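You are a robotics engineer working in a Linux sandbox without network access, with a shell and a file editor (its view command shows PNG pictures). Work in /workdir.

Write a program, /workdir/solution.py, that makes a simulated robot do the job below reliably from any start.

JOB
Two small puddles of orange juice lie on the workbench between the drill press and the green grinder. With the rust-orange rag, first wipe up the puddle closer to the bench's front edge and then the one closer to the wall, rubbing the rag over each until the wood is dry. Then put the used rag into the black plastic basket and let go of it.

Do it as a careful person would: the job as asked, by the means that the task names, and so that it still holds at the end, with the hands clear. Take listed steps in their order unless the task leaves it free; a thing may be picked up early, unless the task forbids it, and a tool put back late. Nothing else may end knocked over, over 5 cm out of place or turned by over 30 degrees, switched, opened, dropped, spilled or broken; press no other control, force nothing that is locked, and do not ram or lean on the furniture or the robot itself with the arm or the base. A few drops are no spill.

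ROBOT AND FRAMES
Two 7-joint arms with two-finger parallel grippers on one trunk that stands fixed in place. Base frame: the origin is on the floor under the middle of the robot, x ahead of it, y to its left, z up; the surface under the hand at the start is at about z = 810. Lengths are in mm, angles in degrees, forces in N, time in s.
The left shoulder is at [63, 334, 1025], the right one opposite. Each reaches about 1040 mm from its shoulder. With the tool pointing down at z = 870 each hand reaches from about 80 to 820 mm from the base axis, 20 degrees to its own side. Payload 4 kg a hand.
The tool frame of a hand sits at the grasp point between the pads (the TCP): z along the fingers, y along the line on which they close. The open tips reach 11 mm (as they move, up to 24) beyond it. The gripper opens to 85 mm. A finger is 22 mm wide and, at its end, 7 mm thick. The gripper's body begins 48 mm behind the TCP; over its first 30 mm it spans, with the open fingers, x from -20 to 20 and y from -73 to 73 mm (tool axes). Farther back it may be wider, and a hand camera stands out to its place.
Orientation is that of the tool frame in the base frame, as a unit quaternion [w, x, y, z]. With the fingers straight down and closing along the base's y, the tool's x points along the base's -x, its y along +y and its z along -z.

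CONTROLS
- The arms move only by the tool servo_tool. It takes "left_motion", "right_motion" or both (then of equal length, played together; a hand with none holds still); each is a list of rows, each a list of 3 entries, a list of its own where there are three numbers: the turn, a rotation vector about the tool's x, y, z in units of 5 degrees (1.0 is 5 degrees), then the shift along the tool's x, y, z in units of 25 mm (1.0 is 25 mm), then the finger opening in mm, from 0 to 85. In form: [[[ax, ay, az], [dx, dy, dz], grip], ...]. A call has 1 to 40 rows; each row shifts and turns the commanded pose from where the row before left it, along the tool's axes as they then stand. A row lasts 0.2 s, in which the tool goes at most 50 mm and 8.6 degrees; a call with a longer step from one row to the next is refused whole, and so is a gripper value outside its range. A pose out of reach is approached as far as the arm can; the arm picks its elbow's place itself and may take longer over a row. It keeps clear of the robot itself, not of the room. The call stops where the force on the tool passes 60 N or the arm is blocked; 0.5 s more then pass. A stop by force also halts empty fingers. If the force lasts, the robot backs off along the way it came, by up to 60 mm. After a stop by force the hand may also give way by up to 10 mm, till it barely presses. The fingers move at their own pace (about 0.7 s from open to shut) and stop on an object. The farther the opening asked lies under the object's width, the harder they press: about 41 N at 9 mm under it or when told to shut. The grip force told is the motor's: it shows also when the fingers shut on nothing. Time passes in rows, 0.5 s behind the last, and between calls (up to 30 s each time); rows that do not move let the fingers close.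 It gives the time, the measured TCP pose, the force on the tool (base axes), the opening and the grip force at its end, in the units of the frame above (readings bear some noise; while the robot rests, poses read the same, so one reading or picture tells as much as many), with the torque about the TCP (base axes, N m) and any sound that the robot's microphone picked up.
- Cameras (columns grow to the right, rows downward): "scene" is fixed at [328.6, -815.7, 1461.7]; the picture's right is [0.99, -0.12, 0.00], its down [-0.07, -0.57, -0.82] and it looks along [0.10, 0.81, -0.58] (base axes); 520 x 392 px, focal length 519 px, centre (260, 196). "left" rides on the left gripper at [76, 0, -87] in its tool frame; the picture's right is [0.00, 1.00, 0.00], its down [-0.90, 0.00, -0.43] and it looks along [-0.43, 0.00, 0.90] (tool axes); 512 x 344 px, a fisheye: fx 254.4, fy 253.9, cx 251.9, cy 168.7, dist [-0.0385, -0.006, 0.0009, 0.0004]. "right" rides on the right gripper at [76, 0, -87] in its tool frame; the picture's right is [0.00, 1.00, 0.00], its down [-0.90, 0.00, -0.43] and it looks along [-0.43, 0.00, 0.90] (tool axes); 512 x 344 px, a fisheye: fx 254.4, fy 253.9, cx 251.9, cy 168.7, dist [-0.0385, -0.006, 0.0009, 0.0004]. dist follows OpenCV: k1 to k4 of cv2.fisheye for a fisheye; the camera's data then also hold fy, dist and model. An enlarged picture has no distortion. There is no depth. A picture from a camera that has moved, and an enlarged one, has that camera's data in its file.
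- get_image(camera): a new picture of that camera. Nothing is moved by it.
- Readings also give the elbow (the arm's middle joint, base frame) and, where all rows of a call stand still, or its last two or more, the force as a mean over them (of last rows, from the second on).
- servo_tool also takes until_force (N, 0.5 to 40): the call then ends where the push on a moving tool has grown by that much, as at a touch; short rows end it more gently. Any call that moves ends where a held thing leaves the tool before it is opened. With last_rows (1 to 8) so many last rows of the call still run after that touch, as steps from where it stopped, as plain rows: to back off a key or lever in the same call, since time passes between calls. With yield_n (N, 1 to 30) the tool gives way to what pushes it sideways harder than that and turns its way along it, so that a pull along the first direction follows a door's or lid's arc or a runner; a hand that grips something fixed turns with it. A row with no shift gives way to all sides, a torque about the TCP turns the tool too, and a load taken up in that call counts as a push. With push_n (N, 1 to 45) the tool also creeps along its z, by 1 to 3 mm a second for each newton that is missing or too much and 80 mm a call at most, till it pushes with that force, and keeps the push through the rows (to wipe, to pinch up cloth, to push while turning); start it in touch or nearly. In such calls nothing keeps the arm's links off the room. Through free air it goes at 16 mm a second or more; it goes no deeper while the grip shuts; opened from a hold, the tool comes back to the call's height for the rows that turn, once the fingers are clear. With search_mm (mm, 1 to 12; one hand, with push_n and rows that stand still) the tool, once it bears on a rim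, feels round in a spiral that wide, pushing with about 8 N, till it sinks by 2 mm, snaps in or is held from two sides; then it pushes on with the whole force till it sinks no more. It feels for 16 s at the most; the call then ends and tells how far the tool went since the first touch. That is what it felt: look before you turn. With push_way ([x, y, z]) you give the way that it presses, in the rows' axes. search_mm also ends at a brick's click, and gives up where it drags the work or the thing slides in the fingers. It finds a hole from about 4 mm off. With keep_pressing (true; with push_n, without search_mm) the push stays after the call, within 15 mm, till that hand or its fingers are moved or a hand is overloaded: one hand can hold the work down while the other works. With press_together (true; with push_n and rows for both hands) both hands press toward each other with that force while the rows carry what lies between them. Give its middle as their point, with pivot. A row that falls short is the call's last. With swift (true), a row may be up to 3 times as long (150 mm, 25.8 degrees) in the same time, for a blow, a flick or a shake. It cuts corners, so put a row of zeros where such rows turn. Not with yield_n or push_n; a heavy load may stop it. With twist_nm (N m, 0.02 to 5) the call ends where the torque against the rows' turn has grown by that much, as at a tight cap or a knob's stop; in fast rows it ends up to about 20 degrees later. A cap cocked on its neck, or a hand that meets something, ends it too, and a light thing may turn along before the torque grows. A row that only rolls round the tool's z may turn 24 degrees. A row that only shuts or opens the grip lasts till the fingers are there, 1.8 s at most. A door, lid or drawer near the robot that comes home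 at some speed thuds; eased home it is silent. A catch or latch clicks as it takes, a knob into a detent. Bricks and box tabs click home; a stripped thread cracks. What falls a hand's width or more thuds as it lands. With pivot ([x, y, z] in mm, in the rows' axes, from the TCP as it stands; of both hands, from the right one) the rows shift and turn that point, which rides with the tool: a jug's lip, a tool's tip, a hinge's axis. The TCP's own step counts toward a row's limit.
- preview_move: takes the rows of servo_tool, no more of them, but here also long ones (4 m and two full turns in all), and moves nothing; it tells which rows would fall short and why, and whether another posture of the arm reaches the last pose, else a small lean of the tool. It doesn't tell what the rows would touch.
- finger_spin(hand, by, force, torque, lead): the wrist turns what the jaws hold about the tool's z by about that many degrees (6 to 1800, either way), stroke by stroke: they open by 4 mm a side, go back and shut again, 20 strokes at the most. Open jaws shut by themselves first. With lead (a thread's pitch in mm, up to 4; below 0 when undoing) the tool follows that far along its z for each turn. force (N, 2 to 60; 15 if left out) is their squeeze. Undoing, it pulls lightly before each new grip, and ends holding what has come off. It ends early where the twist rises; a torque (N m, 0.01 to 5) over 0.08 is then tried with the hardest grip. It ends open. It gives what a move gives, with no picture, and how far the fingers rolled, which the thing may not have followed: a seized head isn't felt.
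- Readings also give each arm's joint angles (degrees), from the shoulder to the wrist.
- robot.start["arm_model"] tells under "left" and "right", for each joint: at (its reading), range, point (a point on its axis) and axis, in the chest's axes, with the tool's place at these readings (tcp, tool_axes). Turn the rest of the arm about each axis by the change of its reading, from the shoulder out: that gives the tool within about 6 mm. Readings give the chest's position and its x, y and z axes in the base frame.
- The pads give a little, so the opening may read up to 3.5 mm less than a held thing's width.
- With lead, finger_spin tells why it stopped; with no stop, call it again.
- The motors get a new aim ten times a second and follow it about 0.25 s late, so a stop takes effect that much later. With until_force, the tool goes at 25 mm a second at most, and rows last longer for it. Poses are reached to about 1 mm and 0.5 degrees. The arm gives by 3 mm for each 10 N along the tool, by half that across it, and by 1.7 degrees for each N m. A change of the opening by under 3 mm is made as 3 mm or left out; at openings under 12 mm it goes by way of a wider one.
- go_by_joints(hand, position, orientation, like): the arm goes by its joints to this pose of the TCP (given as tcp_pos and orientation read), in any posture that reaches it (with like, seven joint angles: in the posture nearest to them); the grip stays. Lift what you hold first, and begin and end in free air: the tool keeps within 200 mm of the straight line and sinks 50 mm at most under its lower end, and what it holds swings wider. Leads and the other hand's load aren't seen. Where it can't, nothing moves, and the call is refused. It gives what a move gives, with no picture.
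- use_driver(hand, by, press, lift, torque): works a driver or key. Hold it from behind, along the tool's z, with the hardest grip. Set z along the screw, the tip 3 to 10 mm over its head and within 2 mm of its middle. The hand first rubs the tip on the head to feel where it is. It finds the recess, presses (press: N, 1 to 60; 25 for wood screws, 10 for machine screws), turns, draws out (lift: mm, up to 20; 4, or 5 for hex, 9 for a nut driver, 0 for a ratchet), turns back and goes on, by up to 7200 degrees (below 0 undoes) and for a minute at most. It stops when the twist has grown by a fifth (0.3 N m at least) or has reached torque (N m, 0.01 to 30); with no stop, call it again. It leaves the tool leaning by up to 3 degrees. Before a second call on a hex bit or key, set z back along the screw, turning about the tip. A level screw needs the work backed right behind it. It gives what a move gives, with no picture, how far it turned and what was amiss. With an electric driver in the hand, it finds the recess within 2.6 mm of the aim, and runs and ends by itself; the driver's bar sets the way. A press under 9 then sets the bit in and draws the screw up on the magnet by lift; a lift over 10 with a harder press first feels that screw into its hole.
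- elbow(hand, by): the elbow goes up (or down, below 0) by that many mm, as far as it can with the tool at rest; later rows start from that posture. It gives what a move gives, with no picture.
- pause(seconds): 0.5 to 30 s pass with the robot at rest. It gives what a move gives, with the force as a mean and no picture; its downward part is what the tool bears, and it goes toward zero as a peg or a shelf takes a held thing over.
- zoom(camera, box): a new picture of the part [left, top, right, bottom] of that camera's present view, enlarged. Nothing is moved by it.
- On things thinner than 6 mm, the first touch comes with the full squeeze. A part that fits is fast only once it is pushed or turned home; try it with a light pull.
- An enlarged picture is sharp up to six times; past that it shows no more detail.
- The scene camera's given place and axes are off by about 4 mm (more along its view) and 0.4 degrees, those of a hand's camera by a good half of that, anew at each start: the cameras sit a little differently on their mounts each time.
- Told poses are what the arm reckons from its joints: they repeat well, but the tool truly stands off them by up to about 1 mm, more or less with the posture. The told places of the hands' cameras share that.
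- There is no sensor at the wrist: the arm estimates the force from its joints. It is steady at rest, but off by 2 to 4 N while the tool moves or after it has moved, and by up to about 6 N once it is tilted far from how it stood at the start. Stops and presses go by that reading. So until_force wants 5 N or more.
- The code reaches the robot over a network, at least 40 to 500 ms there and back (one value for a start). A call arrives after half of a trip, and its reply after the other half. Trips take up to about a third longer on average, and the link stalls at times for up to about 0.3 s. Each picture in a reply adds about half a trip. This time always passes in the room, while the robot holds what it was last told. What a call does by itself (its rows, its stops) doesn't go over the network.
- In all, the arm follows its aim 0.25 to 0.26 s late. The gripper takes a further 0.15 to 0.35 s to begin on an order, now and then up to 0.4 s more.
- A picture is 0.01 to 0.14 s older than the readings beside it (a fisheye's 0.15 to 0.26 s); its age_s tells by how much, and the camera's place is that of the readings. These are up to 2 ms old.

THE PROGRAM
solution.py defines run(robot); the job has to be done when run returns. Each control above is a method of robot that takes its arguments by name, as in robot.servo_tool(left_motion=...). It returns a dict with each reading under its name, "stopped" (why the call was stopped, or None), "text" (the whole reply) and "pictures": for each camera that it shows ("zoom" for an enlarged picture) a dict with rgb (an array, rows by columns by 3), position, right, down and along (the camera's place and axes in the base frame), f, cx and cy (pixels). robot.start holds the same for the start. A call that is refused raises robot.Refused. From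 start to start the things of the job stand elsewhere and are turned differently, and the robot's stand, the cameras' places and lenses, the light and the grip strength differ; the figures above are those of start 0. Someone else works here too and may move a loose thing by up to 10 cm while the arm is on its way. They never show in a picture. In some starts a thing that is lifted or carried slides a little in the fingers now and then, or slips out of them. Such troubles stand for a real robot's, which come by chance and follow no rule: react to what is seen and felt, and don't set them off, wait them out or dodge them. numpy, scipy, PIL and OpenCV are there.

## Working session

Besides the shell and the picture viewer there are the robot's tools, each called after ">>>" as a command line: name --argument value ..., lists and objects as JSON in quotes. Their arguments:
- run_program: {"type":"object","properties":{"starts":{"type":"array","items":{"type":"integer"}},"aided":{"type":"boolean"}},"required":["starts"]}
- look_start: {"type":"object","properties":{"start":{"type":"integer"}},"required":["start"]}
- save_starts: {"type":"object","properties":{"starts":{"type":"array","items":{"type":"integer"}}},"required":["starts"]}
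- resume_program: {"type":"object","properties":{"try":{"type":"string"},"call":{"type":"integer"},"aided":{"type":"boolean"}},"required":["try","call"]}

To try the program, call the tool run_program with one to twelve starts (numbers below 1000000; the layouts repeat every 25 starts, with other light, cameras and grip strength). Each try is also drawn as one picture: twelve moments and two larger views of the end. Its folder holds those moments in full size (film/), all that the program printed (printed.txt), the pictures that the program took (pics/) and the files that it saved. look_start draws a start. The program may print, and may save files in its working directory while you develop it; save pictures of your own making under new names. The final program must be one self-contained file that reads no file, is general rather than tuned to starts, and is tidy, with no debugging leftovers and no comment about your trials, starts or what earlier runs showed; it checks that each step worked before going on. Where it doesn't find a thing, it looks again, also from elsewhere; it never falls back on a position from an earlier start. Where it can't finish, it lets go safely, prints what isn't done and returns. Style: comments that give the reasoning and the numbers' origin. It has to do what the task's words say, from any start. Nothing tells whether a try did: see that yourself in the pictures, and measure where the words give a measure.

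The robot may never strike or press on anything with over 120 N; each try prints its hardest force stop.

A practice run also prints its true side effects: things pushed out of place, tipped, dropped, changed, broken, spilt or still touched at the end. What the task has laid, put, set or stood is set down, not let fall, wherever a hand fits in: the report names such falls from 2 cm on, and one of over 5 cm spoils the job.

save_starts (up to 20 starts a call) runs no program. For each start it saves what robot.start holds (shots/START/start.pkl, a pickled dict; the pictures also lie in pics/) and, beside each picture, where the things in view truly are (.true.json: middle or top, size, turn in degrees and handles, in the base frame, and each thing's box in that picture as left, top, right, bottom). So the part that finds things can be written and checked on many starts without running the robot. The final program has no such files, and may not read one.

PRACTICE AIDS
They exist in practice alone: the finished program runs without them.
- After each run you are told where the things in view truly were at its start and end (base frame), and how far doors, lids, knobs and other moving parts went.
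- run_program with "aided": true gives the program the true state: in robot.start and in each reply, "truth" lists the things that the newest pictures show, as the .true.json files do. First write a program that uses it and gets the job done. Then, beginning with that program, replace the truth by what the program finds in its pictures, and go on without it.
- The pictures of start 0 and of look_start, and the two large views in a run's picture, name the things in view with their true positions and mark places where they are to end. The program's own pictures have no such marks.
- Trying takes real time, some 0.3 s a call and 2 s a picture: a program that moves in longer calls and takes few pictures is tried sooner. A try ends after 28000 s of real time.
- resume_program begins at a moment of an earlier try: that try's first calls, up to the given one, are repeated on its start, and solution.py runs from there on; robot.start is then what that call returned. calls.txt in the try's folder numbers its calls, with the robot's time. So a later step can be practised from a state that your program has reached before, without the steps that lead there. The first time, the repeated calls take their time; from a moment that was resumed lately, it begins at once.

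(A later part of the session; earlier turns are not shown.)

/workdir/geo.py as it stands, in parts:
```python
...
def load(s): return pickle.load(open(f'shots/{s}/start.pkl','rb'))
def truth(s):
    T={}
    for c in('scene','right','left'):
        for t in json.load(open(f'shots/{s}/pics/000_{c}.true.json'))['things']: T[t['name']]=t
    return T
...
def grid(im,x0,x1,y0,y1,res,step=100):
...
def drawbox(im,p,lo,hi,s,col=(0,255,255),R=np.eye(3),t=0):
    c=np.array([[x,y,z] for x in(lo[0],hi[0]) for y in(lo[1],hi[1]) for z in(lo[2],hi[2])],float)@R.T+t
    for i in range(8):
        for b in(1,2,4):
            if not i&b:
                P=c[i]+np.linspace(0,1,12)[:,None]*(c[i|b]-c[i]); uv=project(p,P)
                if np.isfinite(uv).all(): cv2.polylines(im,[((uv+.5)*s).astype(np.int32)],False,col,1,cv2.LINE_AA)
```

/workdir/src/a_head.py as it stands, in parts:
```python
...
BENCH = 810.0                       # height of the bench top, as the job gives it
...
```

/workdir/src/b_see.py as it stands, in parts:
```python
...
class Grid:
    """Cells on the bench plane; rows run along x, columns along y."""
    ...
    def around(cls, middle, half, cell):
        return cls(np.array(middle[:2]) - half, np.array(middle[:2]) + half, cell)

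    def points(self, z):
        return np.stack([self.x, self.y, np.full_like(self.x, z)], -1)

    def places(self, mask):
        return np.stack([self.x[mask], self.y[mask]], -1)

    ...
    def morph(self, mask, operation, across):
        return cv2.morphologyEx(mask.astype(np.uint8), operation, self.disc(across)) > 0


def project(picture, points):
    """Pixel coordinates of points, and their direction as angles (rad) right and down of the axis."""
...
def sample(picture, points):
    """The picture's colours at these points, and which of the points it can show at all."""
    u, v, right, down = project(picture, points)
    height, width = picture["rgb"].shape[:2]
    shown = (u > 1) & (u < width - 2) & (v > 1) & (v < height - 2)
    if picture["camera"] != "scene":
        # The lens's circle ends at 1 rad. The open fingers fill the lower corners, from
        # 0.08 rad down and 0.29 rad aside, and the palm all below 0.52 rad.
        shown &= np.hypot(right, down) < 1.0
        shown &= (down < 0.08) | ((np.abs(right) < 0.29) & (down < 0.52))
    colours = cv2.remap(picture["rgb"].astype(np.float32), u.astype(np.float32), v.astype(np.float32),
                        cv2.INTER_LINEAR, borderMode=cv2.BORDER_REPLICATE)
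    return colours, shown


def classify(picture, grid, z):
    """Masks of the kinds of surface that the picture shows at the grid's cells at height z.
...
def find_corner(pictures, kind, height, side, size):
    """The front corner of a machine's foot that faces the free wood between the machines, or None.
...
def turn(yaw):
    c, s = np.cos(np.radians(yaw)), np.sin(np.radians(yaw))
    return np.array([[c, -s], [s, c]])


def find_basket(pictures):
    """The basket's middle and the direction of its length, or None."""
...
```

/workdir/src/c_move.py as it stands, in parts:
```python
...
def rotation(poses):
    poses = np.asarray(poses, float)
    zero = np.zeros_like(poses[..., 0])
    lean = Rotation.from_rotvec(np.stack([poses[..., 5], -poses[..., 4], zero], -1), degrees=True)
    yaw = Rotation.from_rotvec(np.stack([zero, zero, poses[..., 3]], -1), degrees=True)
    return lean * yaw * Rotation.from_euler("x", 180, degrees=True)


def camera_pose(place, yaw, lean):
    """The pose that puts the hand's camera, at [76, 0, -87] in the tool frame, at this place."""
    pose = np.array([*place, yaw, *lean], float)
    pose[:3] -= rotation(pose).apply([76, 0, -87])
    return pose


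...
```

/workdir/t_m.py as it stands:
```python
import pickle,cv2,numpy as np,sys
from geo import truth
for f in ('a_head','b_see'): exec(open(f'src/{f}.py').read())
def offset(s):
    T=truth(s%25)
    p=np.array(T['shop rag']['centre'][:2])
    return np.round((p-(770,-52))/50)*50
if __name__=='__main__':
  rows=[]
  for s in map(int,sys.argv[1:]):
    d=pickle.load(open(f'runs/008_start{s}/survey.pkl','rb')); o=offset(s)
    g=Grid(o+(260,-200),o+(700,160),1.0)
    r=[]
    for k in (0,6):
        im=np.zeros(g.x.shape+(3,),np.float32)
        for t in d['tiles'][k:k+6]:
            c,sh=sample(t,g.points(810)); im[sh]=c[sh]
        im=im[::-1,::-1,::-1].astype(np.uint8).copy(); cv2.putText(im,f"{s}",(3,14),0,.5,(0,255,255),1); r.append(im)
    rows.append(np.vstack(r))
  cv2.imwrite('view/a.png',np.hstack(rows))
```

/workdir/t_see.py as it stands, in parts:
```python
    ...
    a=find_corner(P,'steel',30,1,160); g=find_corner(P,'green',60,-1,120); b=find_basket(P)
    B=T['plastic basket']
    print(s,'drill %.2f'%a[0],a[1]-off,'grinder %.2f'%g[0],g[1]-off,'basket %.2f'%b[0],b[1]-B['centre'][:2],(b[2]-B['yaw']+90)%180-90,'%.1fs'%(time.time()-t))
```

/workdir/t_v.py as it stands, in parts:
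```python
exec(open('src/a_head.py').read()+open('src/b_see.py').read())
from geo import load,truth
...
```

View /workdir/view/a.png

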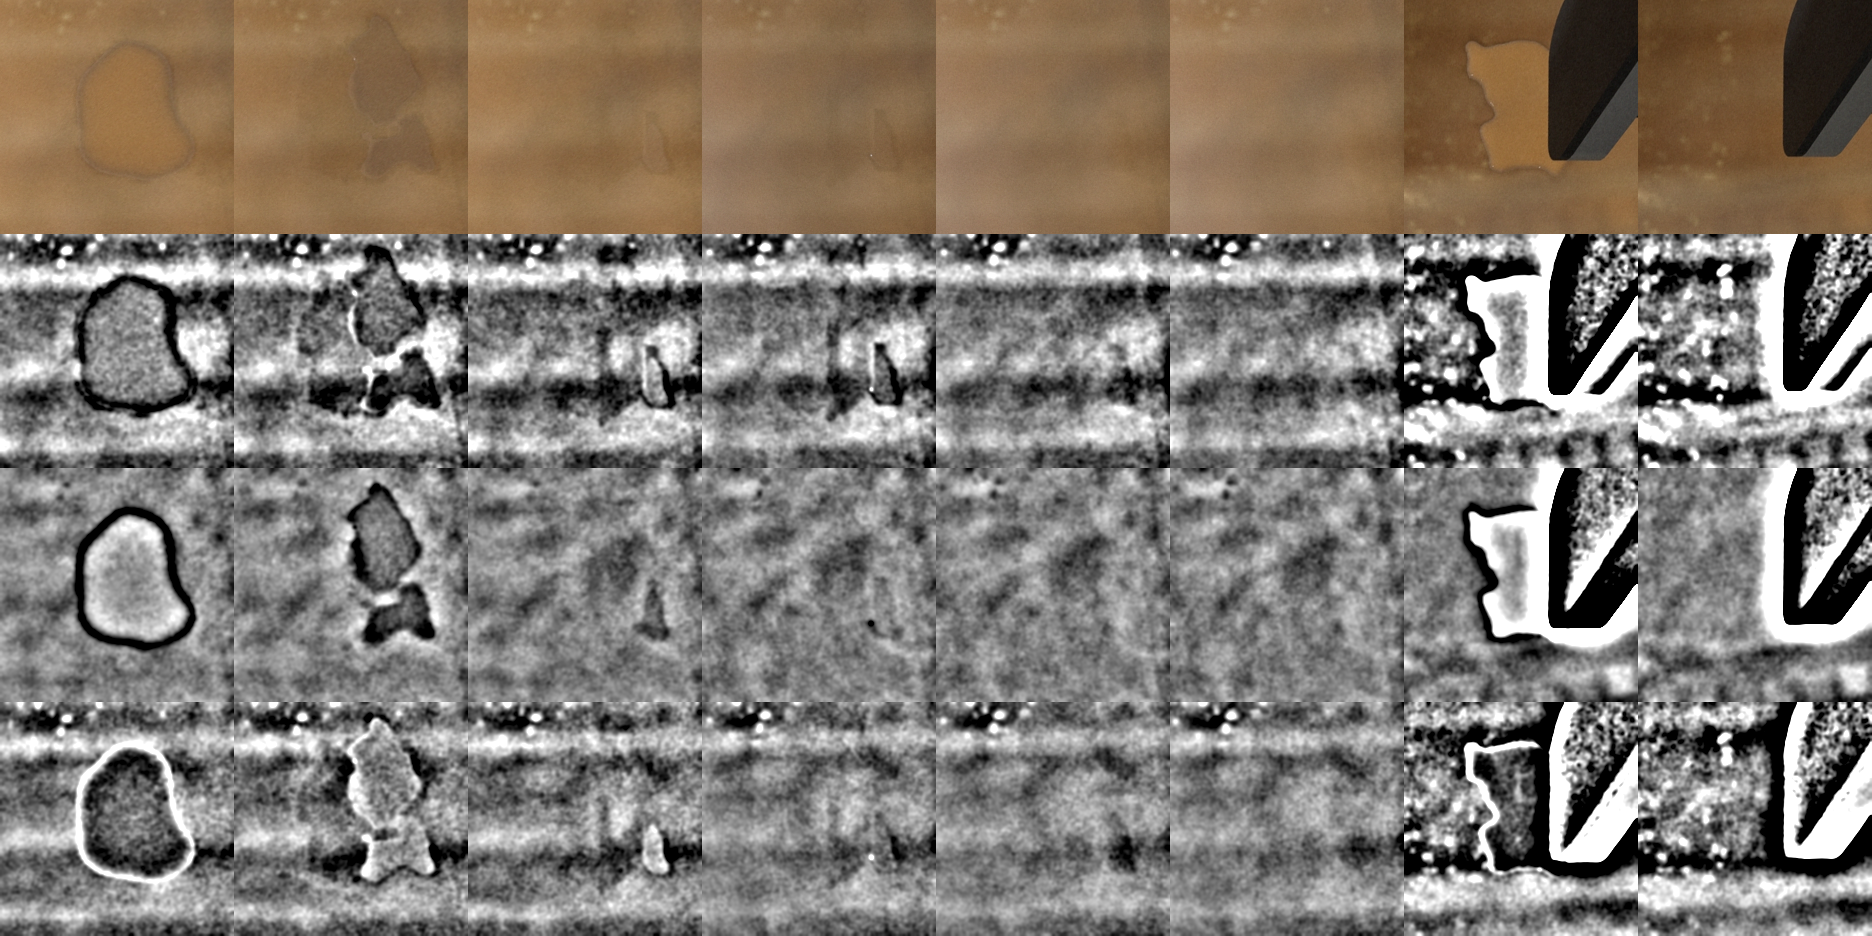

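```bash
cd /workdir; cat > kin.py <<'E'
from t_m import *
from geo import load
exec(open('src/c_move.py').read())
def fk(m,q):
    R=Rotation.identity(); t=np.zeros(3); pts=[];ax=[]
    for j,a in zip(m['joints'],q):
        p=R.apply(j['point'])+t; u=R.apply(j['axis']); pts.append(p); ax.append(u)
        r=Rotation.from_rotvec(u*np.radians(a-j['at'])); R=r*R; t=r.apply(t-p)+p
    return R.apply(m['tcp'])+t+[0,0,1025], R*Rotation.from_matrix(np.array(m['tool_axes']).T), np.array(pts)+[0,0,1025], np.array(ax)
def track(m,q,a,b,n=25):
    q=np.array(q,float)
    for p in np.linspace(a,b,n):
        for _ in range(3):
            t,R,P,A=fk(m,q); J=np.vstack([np.cross(A,t-P).T/300,A.T])
            e=np.r_[(p[:3]-t)/300,(rotation(p)*R.inv()).as_rotvec()]
            q+=np.degrees(J.T@np.linalg.solve(J@J.T+1e-4*np.eye(6),e))
    return q
E
python3 - <<'E'
from kin import *
d=load(0); m=d['arm_model']['left']; print({k:(v if k!='joints' else [j['range'] for j in v]) for k,v in m.items()} if isinstance(m,dict) else m)
for s in range(25):
    d=load(s); o=offset(s); print(s,o,np.round(np.array(d['left_tcp_pos'])-[*o,0]),np.round(np.array(d['right_tcp_pos'])-[*o,0]),np.round(d['left_joint angles'])[[0,2,6]],np.round(d['right_joint angles'])[[0,2,6]])
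E
```

```text
{'at': [33.65, 7.58, -2.43, 80.04, 0.32, 92.29, 143.94], 'range': [[-175.0, 175.0], [-126.0, 126.0], [-175.0, 175.0], [2.0, 145.0], [-175.0, 175.0], [-117.0, 117.0], [-175.0, 175.0]], 'point': [[60.0, 330.0, -128.4], [63.0, 334.5, 0.0], [89.6, 324.4, 208.5], [109.0, 303.9, 417.1], [273.6, 176.2, 425.8], [359.1, 113.7, 430.2], [359.2, 113.4, 262.8]], 'axis': [[0.0, 0.0, -1.0], [0.5541, 0.8324, 0.0], [0.1099, -0.0731, 0.9913], [0.5886, 0.8084, -0.0056], [0.8078, -0.5879, 0.0416], [0.5884, 0.8085, 0.0], [0.0013, -0.0009, -1.0]], 'slides': [False, False, False, False, False, False, False], 'tcp': [359.4, 113.3, 120.7], 'tool_axes': [[-1.0, -0.0002, -0.0013], [-0.0002, 1.0, -0.0009], [0.0013, -0.0009, -1.0]]}
0 [0. 0.] [ 359.  113. 1146.] [ 411. -206. 1119.] [ 34.  -2. 144.] [-30. -68. 143.]
1 [ 50. 100.] [ 340.  143. 1192.] [ 396. -211. 1125.] [ -2. -18. 164.] [ 15. -22. 144.]
2 [100.  50.] [ 238.  115. 1175.] [ 318. -241. 1091.] [ 17. -14. 149.] [-17. -50. 147.]
3 [100.   0.] [ 327.  171. 1144.] [ 295. -235. 1165.] [  5. -25. 151.] [-42. -80. 145.]
4 [  0. 100.] [ 425.   75. 1132.] [ 438. -242. 1121.] [  7. -20. 153.] [  4. -32. 145.]
5 [50.  0.] [ 317.   81. 1150.] [ 331. -258. 1149.] [ 38.  -2. 141.] [-53. -94. 141.]
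6 [ 0. 50.] [ 333.  125. 1216.] [ 354. -177. 1182.] [ 23.  -6. 150.] [ 33.  -2. 145.]
7 [100.   0.] [ 333.  155. 1091.] [ 293. -240. 1162.] [ -6. -44. 143.] [-41. -73. 150.]
8 [50. 50.] [ 311.   55. 1179.] [ 356. -266. 1145.] [ 38.   2. 144.] [-32. -68. 146.]
9 [50. 50.] [ 374.  124. 1127.] [ 355. -268. 1144.] [ -1. -32. 150.] [-27. -57. 151.]
10 [50.  0.] [ 296.  148. 1221.] [ 338. -246. 1166.] [ 24. -10. 147.] [-47. -90. 141.]
11 [50. 50.] [ 294.  102. 1195.] [ 378. -219. 1111.] [ 26.  -6. 148.] [ -3. -36. 148.]
12 [50.  0.] [ 313.   99. 1152.] [ 356. -216. 1159.] [ 27. -13. 140.] [-27. -60. 150.]
13 [50. 50.] [ 298.   94. 1184.] [ 353. -270. 1124.] [ 32.  -1. 147.] [-35. -70. 146.]
14 [100. 100.] [ 240.   61. 1210.] [ 331. -260. 1135.] [ 30.  -1. 149.] [ -1. -36. 146.]
15 [50. 50.] [ 314.   44. 1160.] [ 362. -254. 1164.] [ 40.   3. 143.] [-17. -49. 150.]
16 [50.  0.] [ 389.  137. 1091.] [ 347. -233. 1129.] [  6. -29. 145.] [-43. -86. 139.]
17 [50. 50.] [ 381.  111. 1112.] [ 356. -267. 1133.] [  0. -33. 147.] [-33. -69. 146.]
18 [  0. 100.] [ 436.   47. 1119.] [ 411. -306. 1118.] [  4. -31. 146.] [-33. -78. 137.]
19 [50.  0.] [ 307.  118. 1221.] [ 273. -192. 1188.] [ 35.   0. 145.] [ 32.   4. 152.]
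20 [50. 50.] [ 364.  151. 1091.] [ 306. -173. 1191.] [  2. -22. 156.] [ 30.  -5. 144.]
21 [50. 50.] [ 379.  118. 1129.] [ 378. -217. 1091.] [ -7. -43. 146.] [-15. -55. 140.]
22 [ 50. 100.] [ 274.   90. 1189.] [ 305. -225. 1155.] [ 23.  -4. 152.] [ 34.  -0. 145.]
23 [0. 0.] [ 352.  132. 1221.] [ 344. -152. 1193.] [ 28.  -7. 145.] [ 31.  -1. 148.]
24 [0. 0.] [ 347.  145. 1221.] [ 405. -219. 1134.] [ 31.  -1. 147.] [-34. -69. 146.]
```

```bash
cd /workdir; python3 - <<'E'
s=open('kin.py').read()
s=s.replace("""    for j,a in zip(m['joints'],q):
        p=R.apply(j['point'])+t; u=R.apply(j['axis']); pts.append(p); ax.append(u)
        r=Rotation.from_rotvec(u*np.radians(a-j['at']))""","""    for pt,axis,at,a in zip(m['point'],m['axis'],m['at'],q):
        p=R.apply(pt)+t; u=R.apply(axis); pts.append(p); ax.append(u)
        r=Rotation.from_rotvec(u*np.radians(a-at))""")
open('kin.py','w').write(s)
E
cat > t_k.py <<'E'
from kin import *
np.set_printoptions(linewidth=200,suppress=True)
for name,cam,yaw,lean in [('old',(170,320,1200),180,(15,-35)),('a',(190,300,1200),215,(15,-35)),('b',(200,290,1180),230,(20,-30)),('c',(200,270,1180),215,(15,-30)),('d',(200,290,1180),245,(22,-30))]:
  print(name)
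  for s in (24,4,14,7,1,18):
    d=load(s); o=offset(s); m=d['arm_model']['left']
    a=np.array([*d['left_tcp_pos'],180,0,0.]); g=camera_pose([*(o+cam[:2]),cam[2]],yaw,lean)
    b=a.copy(); b[0]=min(a[0],g[0]); b[2]=g[2]
    q=track(m,d['left_joint angles'],a,b,8); q=track(m,q,b,g,15)
    t,R,P,A=fk(m,q)
    v=dict(position=t+R.apply([76,0,-87]),right=R.apply([0,1,0]),down=R.apply([-.9,0,-.43]),along=R.apply([-.43,0,.9]),f=1,cx=0,cy=0)
    if s==24:
        pts=np.array([[368,70,810],[548,-47,810],[770,-52,810],[870,50,810],[340,-250,860],[340,-400,860],[492,135,810]])+[*o,0]
        _,_,r,dn=project(v,pts); print('   TCP',(g[:3]-[*o,0]).round(),np.stack([r,dn],1).round(2).tolist())
    print('  ',s,q.round(),'elbow',P[3].round(),'wrist',(P[5]-[*o,0]).round())
E
python3 t_k.py
```

```text
old
   TCP [ 265.  277. 1150.] [[0.06, -0.29], [-0.08, -0.07], [-0.05, 0.16], [0.06, 0.28], [-0.4, -0.37], [-0.51, -0.37], [0.18, -0.05]]
   24 [ 34. -33.  37. 115. -16.  77. 183.] elbow [-125.  461. 1380.] wrist [ 189.  452. 1394.]
   4 [  4. -15.  49. 107. -24.  96. 223.] elbow [ -44.  345. 1433.] wrist [ 189.  452. 1393.]
   14 [  4.   0.  49. 100. -35.  95. 226.] elbow [  66.  337. 1446.] wrist [ 189.  452. 1394.]
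   7 [-38.  -7.  -9. 106. -39.  87. 214.] elbow [  17.  303. 1443.] wrist [ 189.  452. 1394.]
   1 [-19.  -5.  29. 104. -32.  97. 229.] elbow [  28.  325. 1445.] wrist [ 189.  452. 1393.]
   18 [ -5. -13.  44. 107. -26.  98. 227.] elbow [ -28.  329. 1437.] wrist [ 189.  452. 1394.]
a
   TCP [ 275.  291. 1122.] [[0.01, -0.29], [-0.25, -0.17], [-0.35, 0.04], [-0.32, 0.21], [-0.35, -0.62], [-0.44, -0.69], [-0.03, -0.02]]
   24 [ 23. -27.  40. 118. -21.  77. 164.] elbow [-108.  410. 1403.] wrist [ 199.  467. 1365.]
   4 [-11.  -7.  44. 110. -27.  96. 200.] elbow [  10.  328. 1443.] wrist [ 199.  467. 1365.]
   14 [ -3.   4.  46. 101. -37.  94. 198.] elbow [  97.  339. 1444.] wrist [ 199.  467. 1366.]
   7 [-43.  -4. -12. 108. -39.  83. 183.] elbow [  36.  315. 1445.] wrist [ 199.  467. 1365.]
   1 [-27.  -1.  24. 106. -33.  95. 199.] elbow [  54.  334. 1446.] wrist [ 199.  467. 1365.]
   18 [-19.  -6.  37. 110. -28.  97. 202.] elbow [  18.  322. 1444.] wrist [ 199.  467. 1365.]
b
   TCP [ 280.  302. 1097.] [[-0.02, -0.41], [-0.32, -0.34], [-0.46, -0.14], [-0.46, 0.04], [-0.31, -0.82], [-0.38, -0.91], [-0.12, -0.14]]
   24 [ 20. -29.  36. 124. -18.  69. 150.] elbow [-129.  405. 1393.] wrist [ 178.  454. 1347.]
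   4 [-12. -11.  43. 115. -27.  86. 188.] elbow [ -13.  322. 1439.] wrist [ 178.  454. 1347.]
   14 [ -1.   1.  47. 107. -36.  83. 186.] elbow [  72.  337. 1446.] wrist [ 178.  454. 1347.]
   7 [-42.  -6. -11. 114. -39.  75. 173.] elbow [  20.  302. 1443.] wrist [ 178.  454. 1347.]
   1 [-28.  -4.  24. 111. -33.  85. 188.] elbow [  37.  324. 1445.] wrist [ 178.  454. 1347.]
   18 [-20.  -9.  36. 115. -28.  87. 190.] elbow [  -2.  314. 1441.] wrist [ 178.  454. 1347.]
c
   TCP [ 285.  269. 1101.] [[-0.04, -0.31], [-0.32, -0.18], [-0.41, 0.04], [-0.36, 0.22], [-0.43, -0.66], [-0.53, -0.73], [-0.07, -0.03]]
   24 [ 22. -25.  31. 121. -20.  71. 158.] elbow [-102.  401. 1407.] wrist [ 208.  422. 1359.]
   4 [-11. -12.  34. 114. -25.  86. 193.] elbow [ -21.  321. 1438.] wrist [ 208.  422. 1359.]
   14 [  1.   1.  40. 105. -33.  83. 191.] elbow [  69.  337. 1446.] wrist [ 208.  422. 1359.]
   7 [-41.  -5. -18. 110. -36.  75. 178.] elbow [  27.  309. 1444.] wrist [ 208.  422. 1359.]
   1 [-25.  -4.  18. 110. -31.  85. 193.] elbow [  30.  323. 1445.] wrist [ 208.  422. 1359.]
   18 [-19. -11.  28. 114. -27.  87. 195.] elbow [ -12.  312. 1439.] wrist [ 208.  422. 1359.]
d
   TCP [ 268.  310. 1089.] [[0.0, -0.43], [-0.3, -0.44], [-0.49, -0.27], [-0.53, -0.09], [-0.17, -0.91], [-0.21, -1.0], [-0.17, -0.2]]
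   24 [ 18. -32.  37. 126. -17.  68. 137.] elbow [-148.  403. 1383.] wrist [ 157.  461. 1335.]
   4 [-13. -11.  46. 117. -26.  86. 178.] elbow [ -17.  321. 1439.] wrist [ 157.  461. 1335.]
   14 [ -1.   0.  50. 111. -36.  82. 175.] elbow [  66.  338. 1446.] wrist [ 157.  461. 1335.]
   7 [-42.  -8.  -7. 118. -40.  74. 163.] elbow [  12.  295. 1442.] wrist [ 157.  461. 1335.]
   1 [-29.  -4.  27. 114. -33.  85. 179.] elbow [  34.  323. 1445.] wrist [ 157.  461. 1335.]
   18 [-20. -10.  40. 117. -28.  87. 180.] elbow [  -5.  313. 1440.] wrist [ 157.  461. 1335.]
```

```bash
cd /workdir; cat > src/b2_see.py <<'E'


def find_rag(pictures, grid):
    """The cells that the rag covers, as places on the bench, or None."""
    votes = sum(kinds["rag"].astype(int) - kinds["wood"]
                for kinds in (classify(picture, grid, BENCH + 8) for picture in pictures))
    labels, count = ndimage.label(grid.morph(votes > 0, cv2.MORPH_OPEN, 12))
    areas = np.bincount(labels.ravel(), minlength=2)[1:] * grid.cell ** 2
    # Folded it covers 200 x 100 mm, in a heap a quarter of that or more.
    return grid.places(labels == 1 + areas.argmax()) if areas.max() > 2500 else None


def orange(colours):
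    """How orange a colour is. Juice beats the wood by 0.1 or more, and white sheen cancels out."""
    return np.log(np.maximum(colours[..., 0] - colours[..., 2], 0) + 10)


def puddle_guesses(pictures, grid):
    """Places that are more orange than the wood all round them, the plainest first."""
    total = np.zeros(grid.x.shape)
    for picture in pictures:
        colours, _ = sample(picture, grid.points(BENCH))
        wood = classify(picture, grid, BENCH)["wood"] & (colours[..., 0] < 252)
        wood = grid.morph(wood, cv2.MORPH_ERODE, 6)
        if not wood.any():
            continue
        tint = orange(colours)
        weight = ndimage.gaussian_filter(wood.astype(float), 9 / grid.cell)
        mean = ndimage.gaussian_filter(tint * wood, 9 / grid.cell) / np.where(weight > 0.6, weight, np.nan)
        # Sixteen places 60 mm away, outside a small puddle; two of them may disagree.
        ring = np.array([ndimage.shift(mean, np.round(60 / grid.cell * turn(angle)[0]), order=0, cval=np.nan)
                         for angle in np.arange(0, 360, 22.5)])
        lead = np.minimum(np.sort(mean - ring, axis=0)[2], mean - np.median(tint[wood]))
        total += np.where((np.isfinite(ring).sum(0) > 8) & (lead > 0), lead, 0)
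    total = ndimage.gaussian_filter(total, 8 / grid.cell)
    peaks = (total == ndimage.maximum_filter(total, int(100 / grid.cell))) & (total > 0.03)
    return grid.places(peaks)[np.argsort(-total[peaks])]


def puddle_outline(picture, inside):
    """Points round the rim of a puddle about this place, or None if there is no sharp, closed rim."""
    ways = np.array([turn(angle)[:, 0] for angle in range(0, 360, 5)])
    radii = np.arange(8.0, 72.0)
    rays = inside + radii[:, None, None] * ways
    colours, shown = sample(picture, np.dstack([rays, np.full(rays.shape[:2], BENCH)]))
    fall = -ndimage.gaussian_filter(orange(colours), (1.5, 0.7), order=(1, 0), mode=("nearest", "wrap"))
    # At a rim the tint falls by 0.02 or more a millimetre, in the grain and at shadows by under 0.01.
    # The cap lets the nearest rim win over a stronger edge beyond it.
    fall = np.minimum(fall * shown, 0.025)
    if (fall.max(0) > 0.012).mean() < 0.8:
        return None
    return inside + ndimage.median_filter(radii[fall.argmax(0)], 7, mode="wrap")[:, None] * ways
E
cat > t_p.py <<'E'
from t_m import *
exec(open('src/b2_see.py').read())
rows=[]
for s in map(int,sys.argv[1:]):
    d=pickle.load(open(f'runs/008_start{s}/survey.pkl','rb')); o=offset(s); V=d['views']
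    c=o+(492,135)
    a=find_corner(V,'steel',30,1,160); g=find_corner(V,'green',40,-1,120); b=find_basket(V); B=truth(s)['plastic basket']
    print(s,'drill %.2f'%a[0],a[1]-o,'grinder %.2f'%g[0],g[1]-o,'basket %.2f'%b[0],b[1]-B['centre'][:2],(b[2]-B['yaw']+90)%180-90, end=' ')
    rag=find_rag(V,Grid(c+(-330,-650),c+(470,150),4)); print('rag',(rag.mean(0)-o).round(),len(rag)*16)
    G=puddle_guesses(V,Grid(c+(-260,-440),c+(440,40),4)); r=[]
    for k,q in enumerate(G[:4]):
        for T in (d['tiles'][:6],d['tiles'][6:]):
            t=min(T,key=lambda t:np.hypot(*(np.array(project(t,[*q,810])[:2])-256)))
            ol=puddle_outline(t,q)
            gr=Grid.around(q,80,1); im=sample(t,gr.points(810))[0][...,::-1].astype(np.uint8).copy()
            if ol is not None: cv2.polylines(im,[np.round((ol-gr.low)[:,::-1]).astype(np.int32)],True,(255,0,0),1)
            cv2.putText(im,str((q-o).astype(int)),(3,12),0,.4,(0,255,255),1); r.append(im)
    while len(r)<8: r.append(r[0]*0)
    rows.append(np.hstack(r))
cv2.imwrite('view/a.png',np.vstack(rows))
E
python3 t_p.py 17 12 7 22 6 18 14 24 0 2
```

```text
17 drill 1.74 [506. 126.] grinder 1.30 [662.  -6.] basket 1.19 [  2. -10.] -2.0 rag [762. -54.] 19664
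12 drill 1.91 [502. 132.] grinder 1.36 [494. 312.] basket 2.17 [-1. -2.] -2.0 rag [758. -50.] 19136
7 drill 1.87 [504. 128.] grinder 1.38 [664.  -8.] basket 1.99 [-3.  3.] -1.0 rag [759. -46.] 18592
22 drill 1.84 [502. 124.] grinder 1.28 [666.  -8.] basket 1.96 [ 0. -4.] 1.0 rag [766. -54.] 19088
6 drill 1.77 [504. 138.] grinder 1.38 [660. -10.] basket 1.53 [-6. -1.] -1.0 rag [755. -49.] 19200
18 drill 1.67 [504. 128.] grinder 1.42 [660.   0.] basket 1.28 [-6. -3.] -1.0 rag [755. -47.] 19232
14 drill 2.00 [500. 132.] grinder 1.36 [660.  -4.] basket 2.02 [-3.  1.] 0.0 rag [755. -45.] 18400
24 drill 2.00 [504. 132.] grinder 1.35 [664.  -8.] basket 1.89 [2. 1.] 1.0 rag [758. -45.] 18992
0 drill 2.01 [500. 132.] grinder 1.40 [500. 320.] basket 1.92 [-4.  0.] -1.0 rag [756. -53.] 18288
2 drill 2.09 [496. 126.] grinder 1.43 [664.  -6.] basket 2.05 [-1. -3.] -1.0 rag [761. -50.] 18144
```

View /workdir/view/a.png

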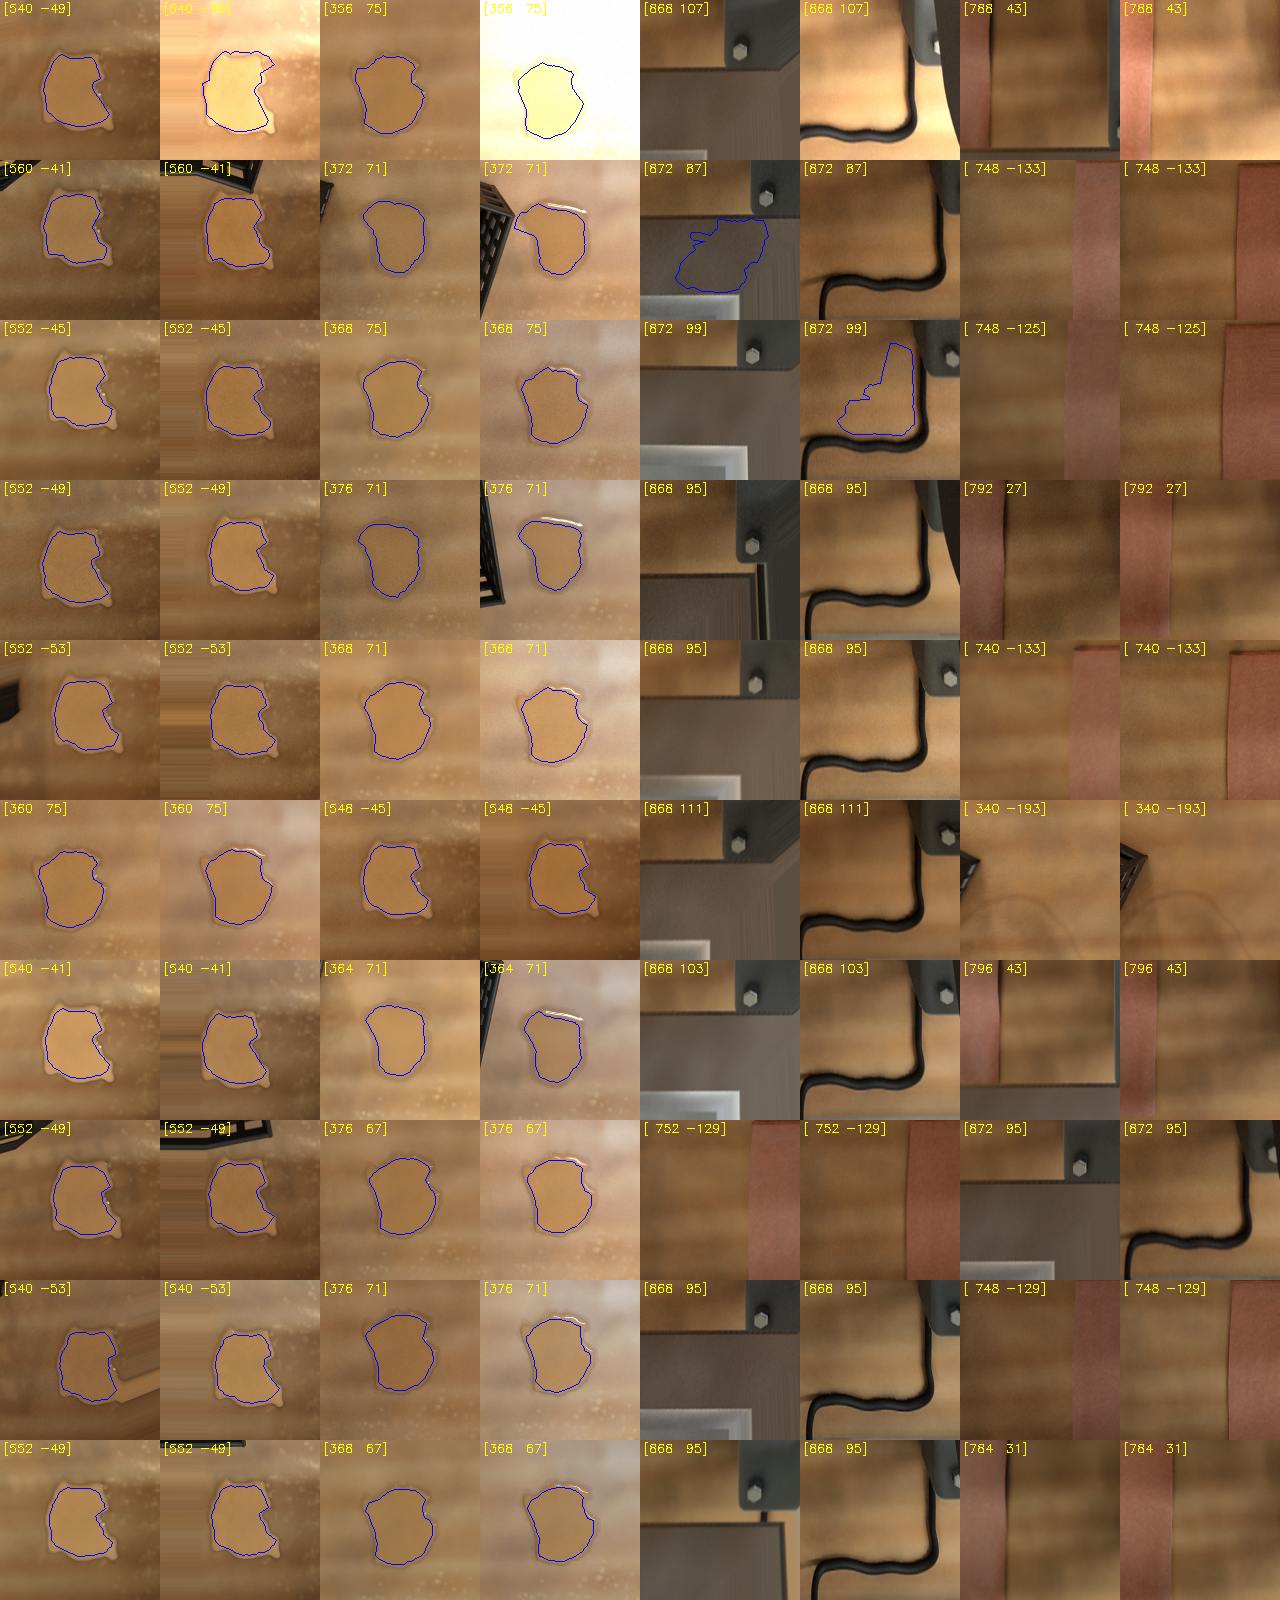

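```bash
cd /workdir; cat > t_g.py <<'E'
from t_m import *
import geo
rows=[]
for s in (18,12):
    d=pickle.load(open(f'runs/008_start{s}/survey.pkl','rb')); o=offset(s); r=[]
    for v in d['views']:
        u,w,_,_=project(v,[*(o+(470,-400)),930]); S=3
        im=cv2.resize(v['rgb'][:,:,::-1],None,fx=S,fy=S,interpolation=cv2.INTER_CUBIC)
        im=np.clip(im*1.3,0,255).astype(np.uint8)
        for (x,z,rad,ys,col) in ((490,970,98,(-300,-355),(0,255,255)),(490,970,76,(-385,-600),(255,0,255))):
            for y in ys:
                a=np.linspace(0,6.283,40); P=np.stack([x+o[0]+rad*np.cos(a),y+o[1]+0*a,z+rad*np.sin(a)],1)
                cv2.polylines(im,[((geo.project(v,P)+.5)*S).astype(np.int32)],True,col,1,cv2.LINE_AA)
        geo.drawbox(im,v,(414+o[0],-600+o[1],810),(570+o[0],-385+o[1],880),S,(255,255,0))
        im=cv2.copyMakeBorder(im,300,300,300,300,0); u=int(u*S)+300; w=int(w*S)+300
        u=min(max(u,600),im.shape[1]-600); w=min(max(w,600),im.shape[0]-600)
        r.append(im[w-290:w+290,u-290:u+290])
    rows.append(np.hstack(r))
cv2.imwrite('view/a.png',np.vstack(rows))
E
python3 t_g.py
```

```text
(no output)
```

View /workdir/view/a.png

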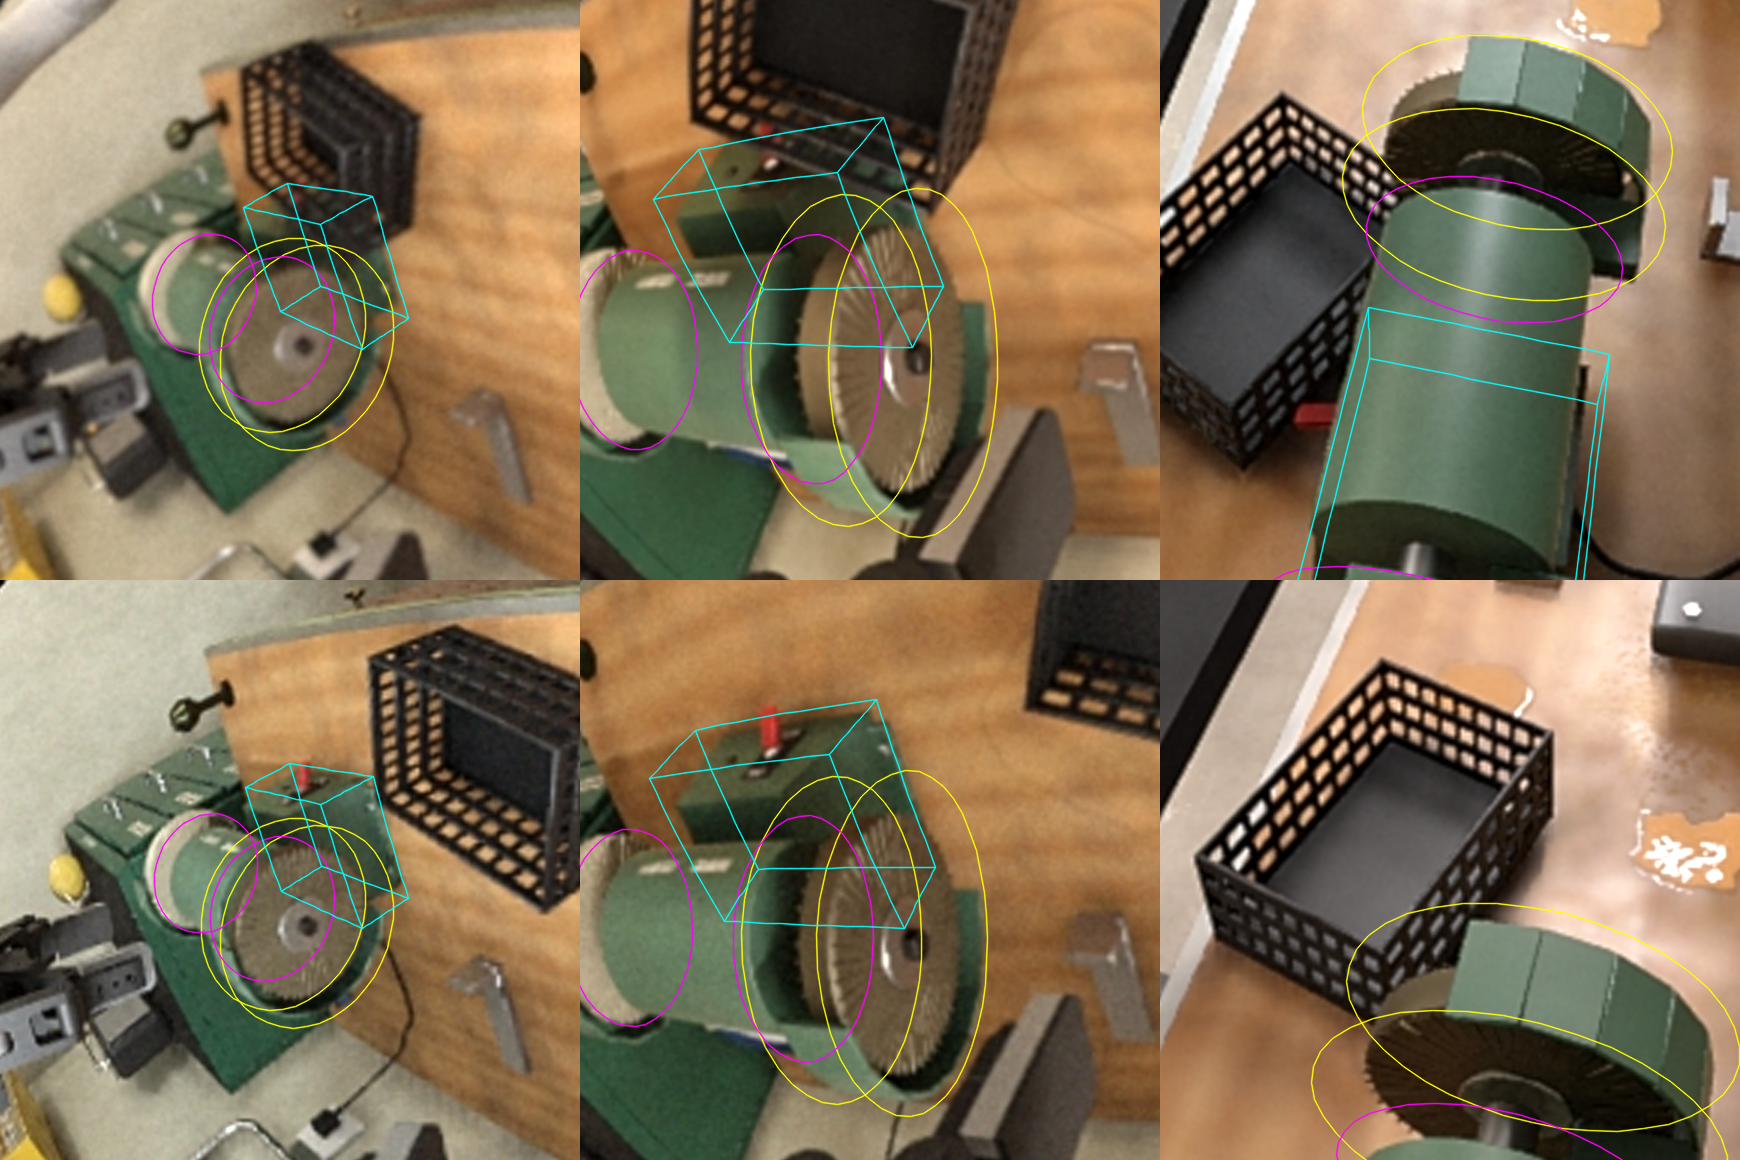

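```bash
cd /workdir; cat > t_g.py <<'E'
from t_m import *
from geo import load
import time
def find_grinder(pictures):
    angles = np.radians(np.arange(0, 360, 30))
    motor = [(60*np.cos(a), y, 970+60*np.sin(a)) for a in angles for y in (-95, -150, -205)]
    guard = [(82*np.cos(a), y, 970+82*np.sin(a)) for a in np.radians(np.arange(-60, 110, 15)) for y in (-10, -45)]
    foot = [(x, y, z) for x in (-65,0,65) for y in (-95,-150,-205) for z in (820,870)]
    grid = Grid((300, -550), (800, 50), 8)
    tot=0
    for picture in pictures:
        for (x,y,z) in motor+guard+foot:
            k=classify(picture,Grid(grid.low+(x,y),grid.low+(x,y)+np.array(grid.x.shape)*8-1,8),z)
            tot=tot+k['green'].astype(float)
    tot=ndimage.gaussian_filter(tot,1)/len(motor+guard+foot)
    b=np.unravel_index(tot.argmax(),tot.shape)
    return tot.max(),np.array([grid.x[b],grid.y[b]]),tot
ims=[]
for s in (17,12,7,22,6,18,14,24,0,2):
    d=pickle.load(open(f'runs/008_start{s}/survey.pkl','rb')); o=offset(s); V=d['views']
    P=[dict(p,camera=c) for c,p in load(s)['pictures'].items()]
    t=time.time(); r=[find_grinder(v) for v in (V,V[:2],V[1:2],P,P+V)]
    print(s,[(round(a,2),(b-o).tolist()) for a,b,_ in r],round(time.time()-t,1))
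    ims.append(np.vstack([m/m.max()*255 for _,_,m in r]))
cv2.imwrite('view/a.png',cv2.resize(np.hstack(ims),None,fx=2,fy=2))
E
python3 t_g.py
```

```text
17 [(np.float64(0.81), [466.0, -288.0]), (np.float64(0.71), [586.0, -600.0]), (np.float64(0.31), [522.0, -448.0]), (np.float64(0.62), [466.0, -272.0]), (np.float64(1.42), [466.0, -288.0])] 0.4
12 [(np.float64(0.77), [538.0, -494.0]), (np.float64(0.77), [538.0, -494.0]), (np.float64(0.28), [530.0, -422.0]), (np.float64(0.35), [458.0, -254.0]), (np.float64(1.05), [466.0, -286.0])] 0.4
7 [(np.float64(0.95), [496.0, -294.0]), (np.float64(0.79), [568.0, -550.0]), (np.float64(0.3), [528.0, -430.0]), (np.float64(0.5), [480.0, -286.0]), (np.float64(1.43), [488.0, -286.0])] 0.4
22 [(np.float64(0.88), [482.0, -298.0]), (np.float64(0.71), [602.0, -650.0]), (np.float64(0.29), [522.0, -426.0]), (np.float64(0.58), [482.0, -298.0]), (np.float64(1.46), [482.0, -298.0])] 0.5
6 [(np.float64(0.86), [476.0, -288.0]), (np.float64(0.64), [596.0, -568.0]), (np.float64(0.27), [524.0, -400.0]), (np.float64(0.68), [476.0, -288.0]), (np.float64(1.54), [476.0, -288.0])] 0.4
18 [(np.float64(0.96), [476.0, -298.0]), (np.float64(0.64), [596.0, -626.0]), (np.float64(0.23), [556.0, -442.0]), (np.float64(0.96), [476.0, -298.0]), (np.float64(1.92), [476.0, -298.0])] 0.5
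14 [(np.float64(1.0), [504.0, -298.0]), (np.float64(0.8), [544.0, -514.0]), (np.float64(0.32), [520.0, -426.0]), (np.float64(0.64), [480.0, -266.0]), (np.float64(1.61), [464.0, -282.0])] 0.4
24 [(np.float64(0.88), [516.0, -318.0]), (np.float64(0.73), [588.0, -550.0]), (np.float64(0.3), [524.0, -430.0]), (np.float64(0.63), [500.0, -302.0]), (np.float64(1.49), [500.0, -302.0])] 0.4
0 [(np.float64(1.0), [500.0, -302.0]), (np.float64(0.77), [548.0, -502.0]), (np.float64(0.34), [380.0, -358.0]), (np.float64(0.68), [500.0, -302.0]), (np.float64(1.68), [500.0, -302.0])] 0.4
2 [(np.float64(0.8), [392.0, -288.0]), (np.float64(0.76), [552.0, -496.0]), (np.float64(0.3), [392.0, -312.0]), (np.float64(0.18), [424.0, -256.0]), (np.float64(0.97), [392.0, -272.0])] 0.4[ WARN:0@4.593] global loadsave.cpp:1063 imwrite_ Unsupported depth image for selected encoder is fallbacked to CV_8U.
```

```bash
cd /workdir; python3 - <<'E'
s=open('src/b_see.py').read()
s=s.replace("""        # The lens's circle ends at 1 rad. The open fingers fill the lower corners, from
        # 0.08 rad down and 0.29 rad aside, and the palm all below 0.52 rad.
        shown &= np.hypot(right, down) < 1.0
        shown &= (down < 0.08) | ((np.abs(right) < 0.29) & (down < 0.52))
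""","""        # The lens's circle ends at 1 rad. Each open finger begins 0.08 rad down and 0.29 to
        # 0.5 rad aside and widens outward from there; the palm hides all below 0.52 rad.
        fingers = (down > 0.08) & (np.abs(right) > 0.29) & (np.abs(right) < 0.42 + down)
        shown &= (np.hypot(right, down) < 1.0) & (down < 0.52) & ~fingers
""")
open('src/b_see.py','w').write(s)
E
sed -i 's/(round(a,2),/(round(float(a),2),/; s/k\[.green.\].astype(float)/k["green"].astype(float)-0.5*k["wood"]/' t_g.py; python3 t_g.py 2>/dev/null
```

```text
17 [(1.09, [610.0, -600.0]), (1.09, [610.0, -600.0]), (0.79, [642.0, -576.0]), (0.46, [474.0, -296.0]), (1.4, [602.0, -600.0])] 0.5
12 [(1.15, [602.0, -550.0]), (1.15, [602.0, -550.0]), (0.74, [610.0, -542.0]), (0.41, [586.0, -502.0]), (1.53, [594.0, -550.0])] 0.5
7 [(1.16, [576.0, -550.0]), (1.16, [576.0, -550.0]), (0.76, [600.0, -550.0]), (0.41, [488.0, -294.0]), (1.33, [568.0, -550.0])] 0.5
22 [(1.23, [658.0, -650.0]), (1.23, [658.0, -650.0]), (0.8, [642.0, -610.0]), (0.62, [490.0, -306.0]), (1.64, [626.0, -602.0])] 0.5
6 [(1.07, [644.0, -600.0]), (1.07, [644.0, -600.0]), (0.77, [612.0, -568.0]), (0.72, [484.0, -304.0]), (1.74, [604.0, -560.0])] 0.5
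18 [(1.08, [716.0, -650.0]), (1.08, [716.0, -650.0]), (0.68, [692.0, -650.0]), (0.8, [484.0, -298.0]), (1.57, [476.0, -298.0])] 0.5
14 [(1.25, [696.0, -650.0]), (1.25, [696.0, -650.0]), (0.81, [640.0, -602.0]), (0.78, [488.0, -298.0]), (1.7, [592.0, -562.0])] 0.5
24 [(1.12, [596.0, -550.0]), (1.12, [596.0, -550.0]), (0.76, [604.0, -550.0]), (0.65, [500.0, -302.0]), (1.72, [596.0, -550.0])] 0.5
0 [(1.16, [588.0, -550.0]), (1.17, [588.0, -550.0]), (0.78, [588.0, -542.0]), (0.67, [452.0, -422.0]), (1.61, [580.0, -550.0])] 0.5
2 [(1.29, [616.0, -600.0]), (1.29, [616.0, -600.0]), (0.82, [648.0, -600.0]), (0.35, [624.0, -592.0]), (1.63, [616.0, -592.0])] 0.4
```

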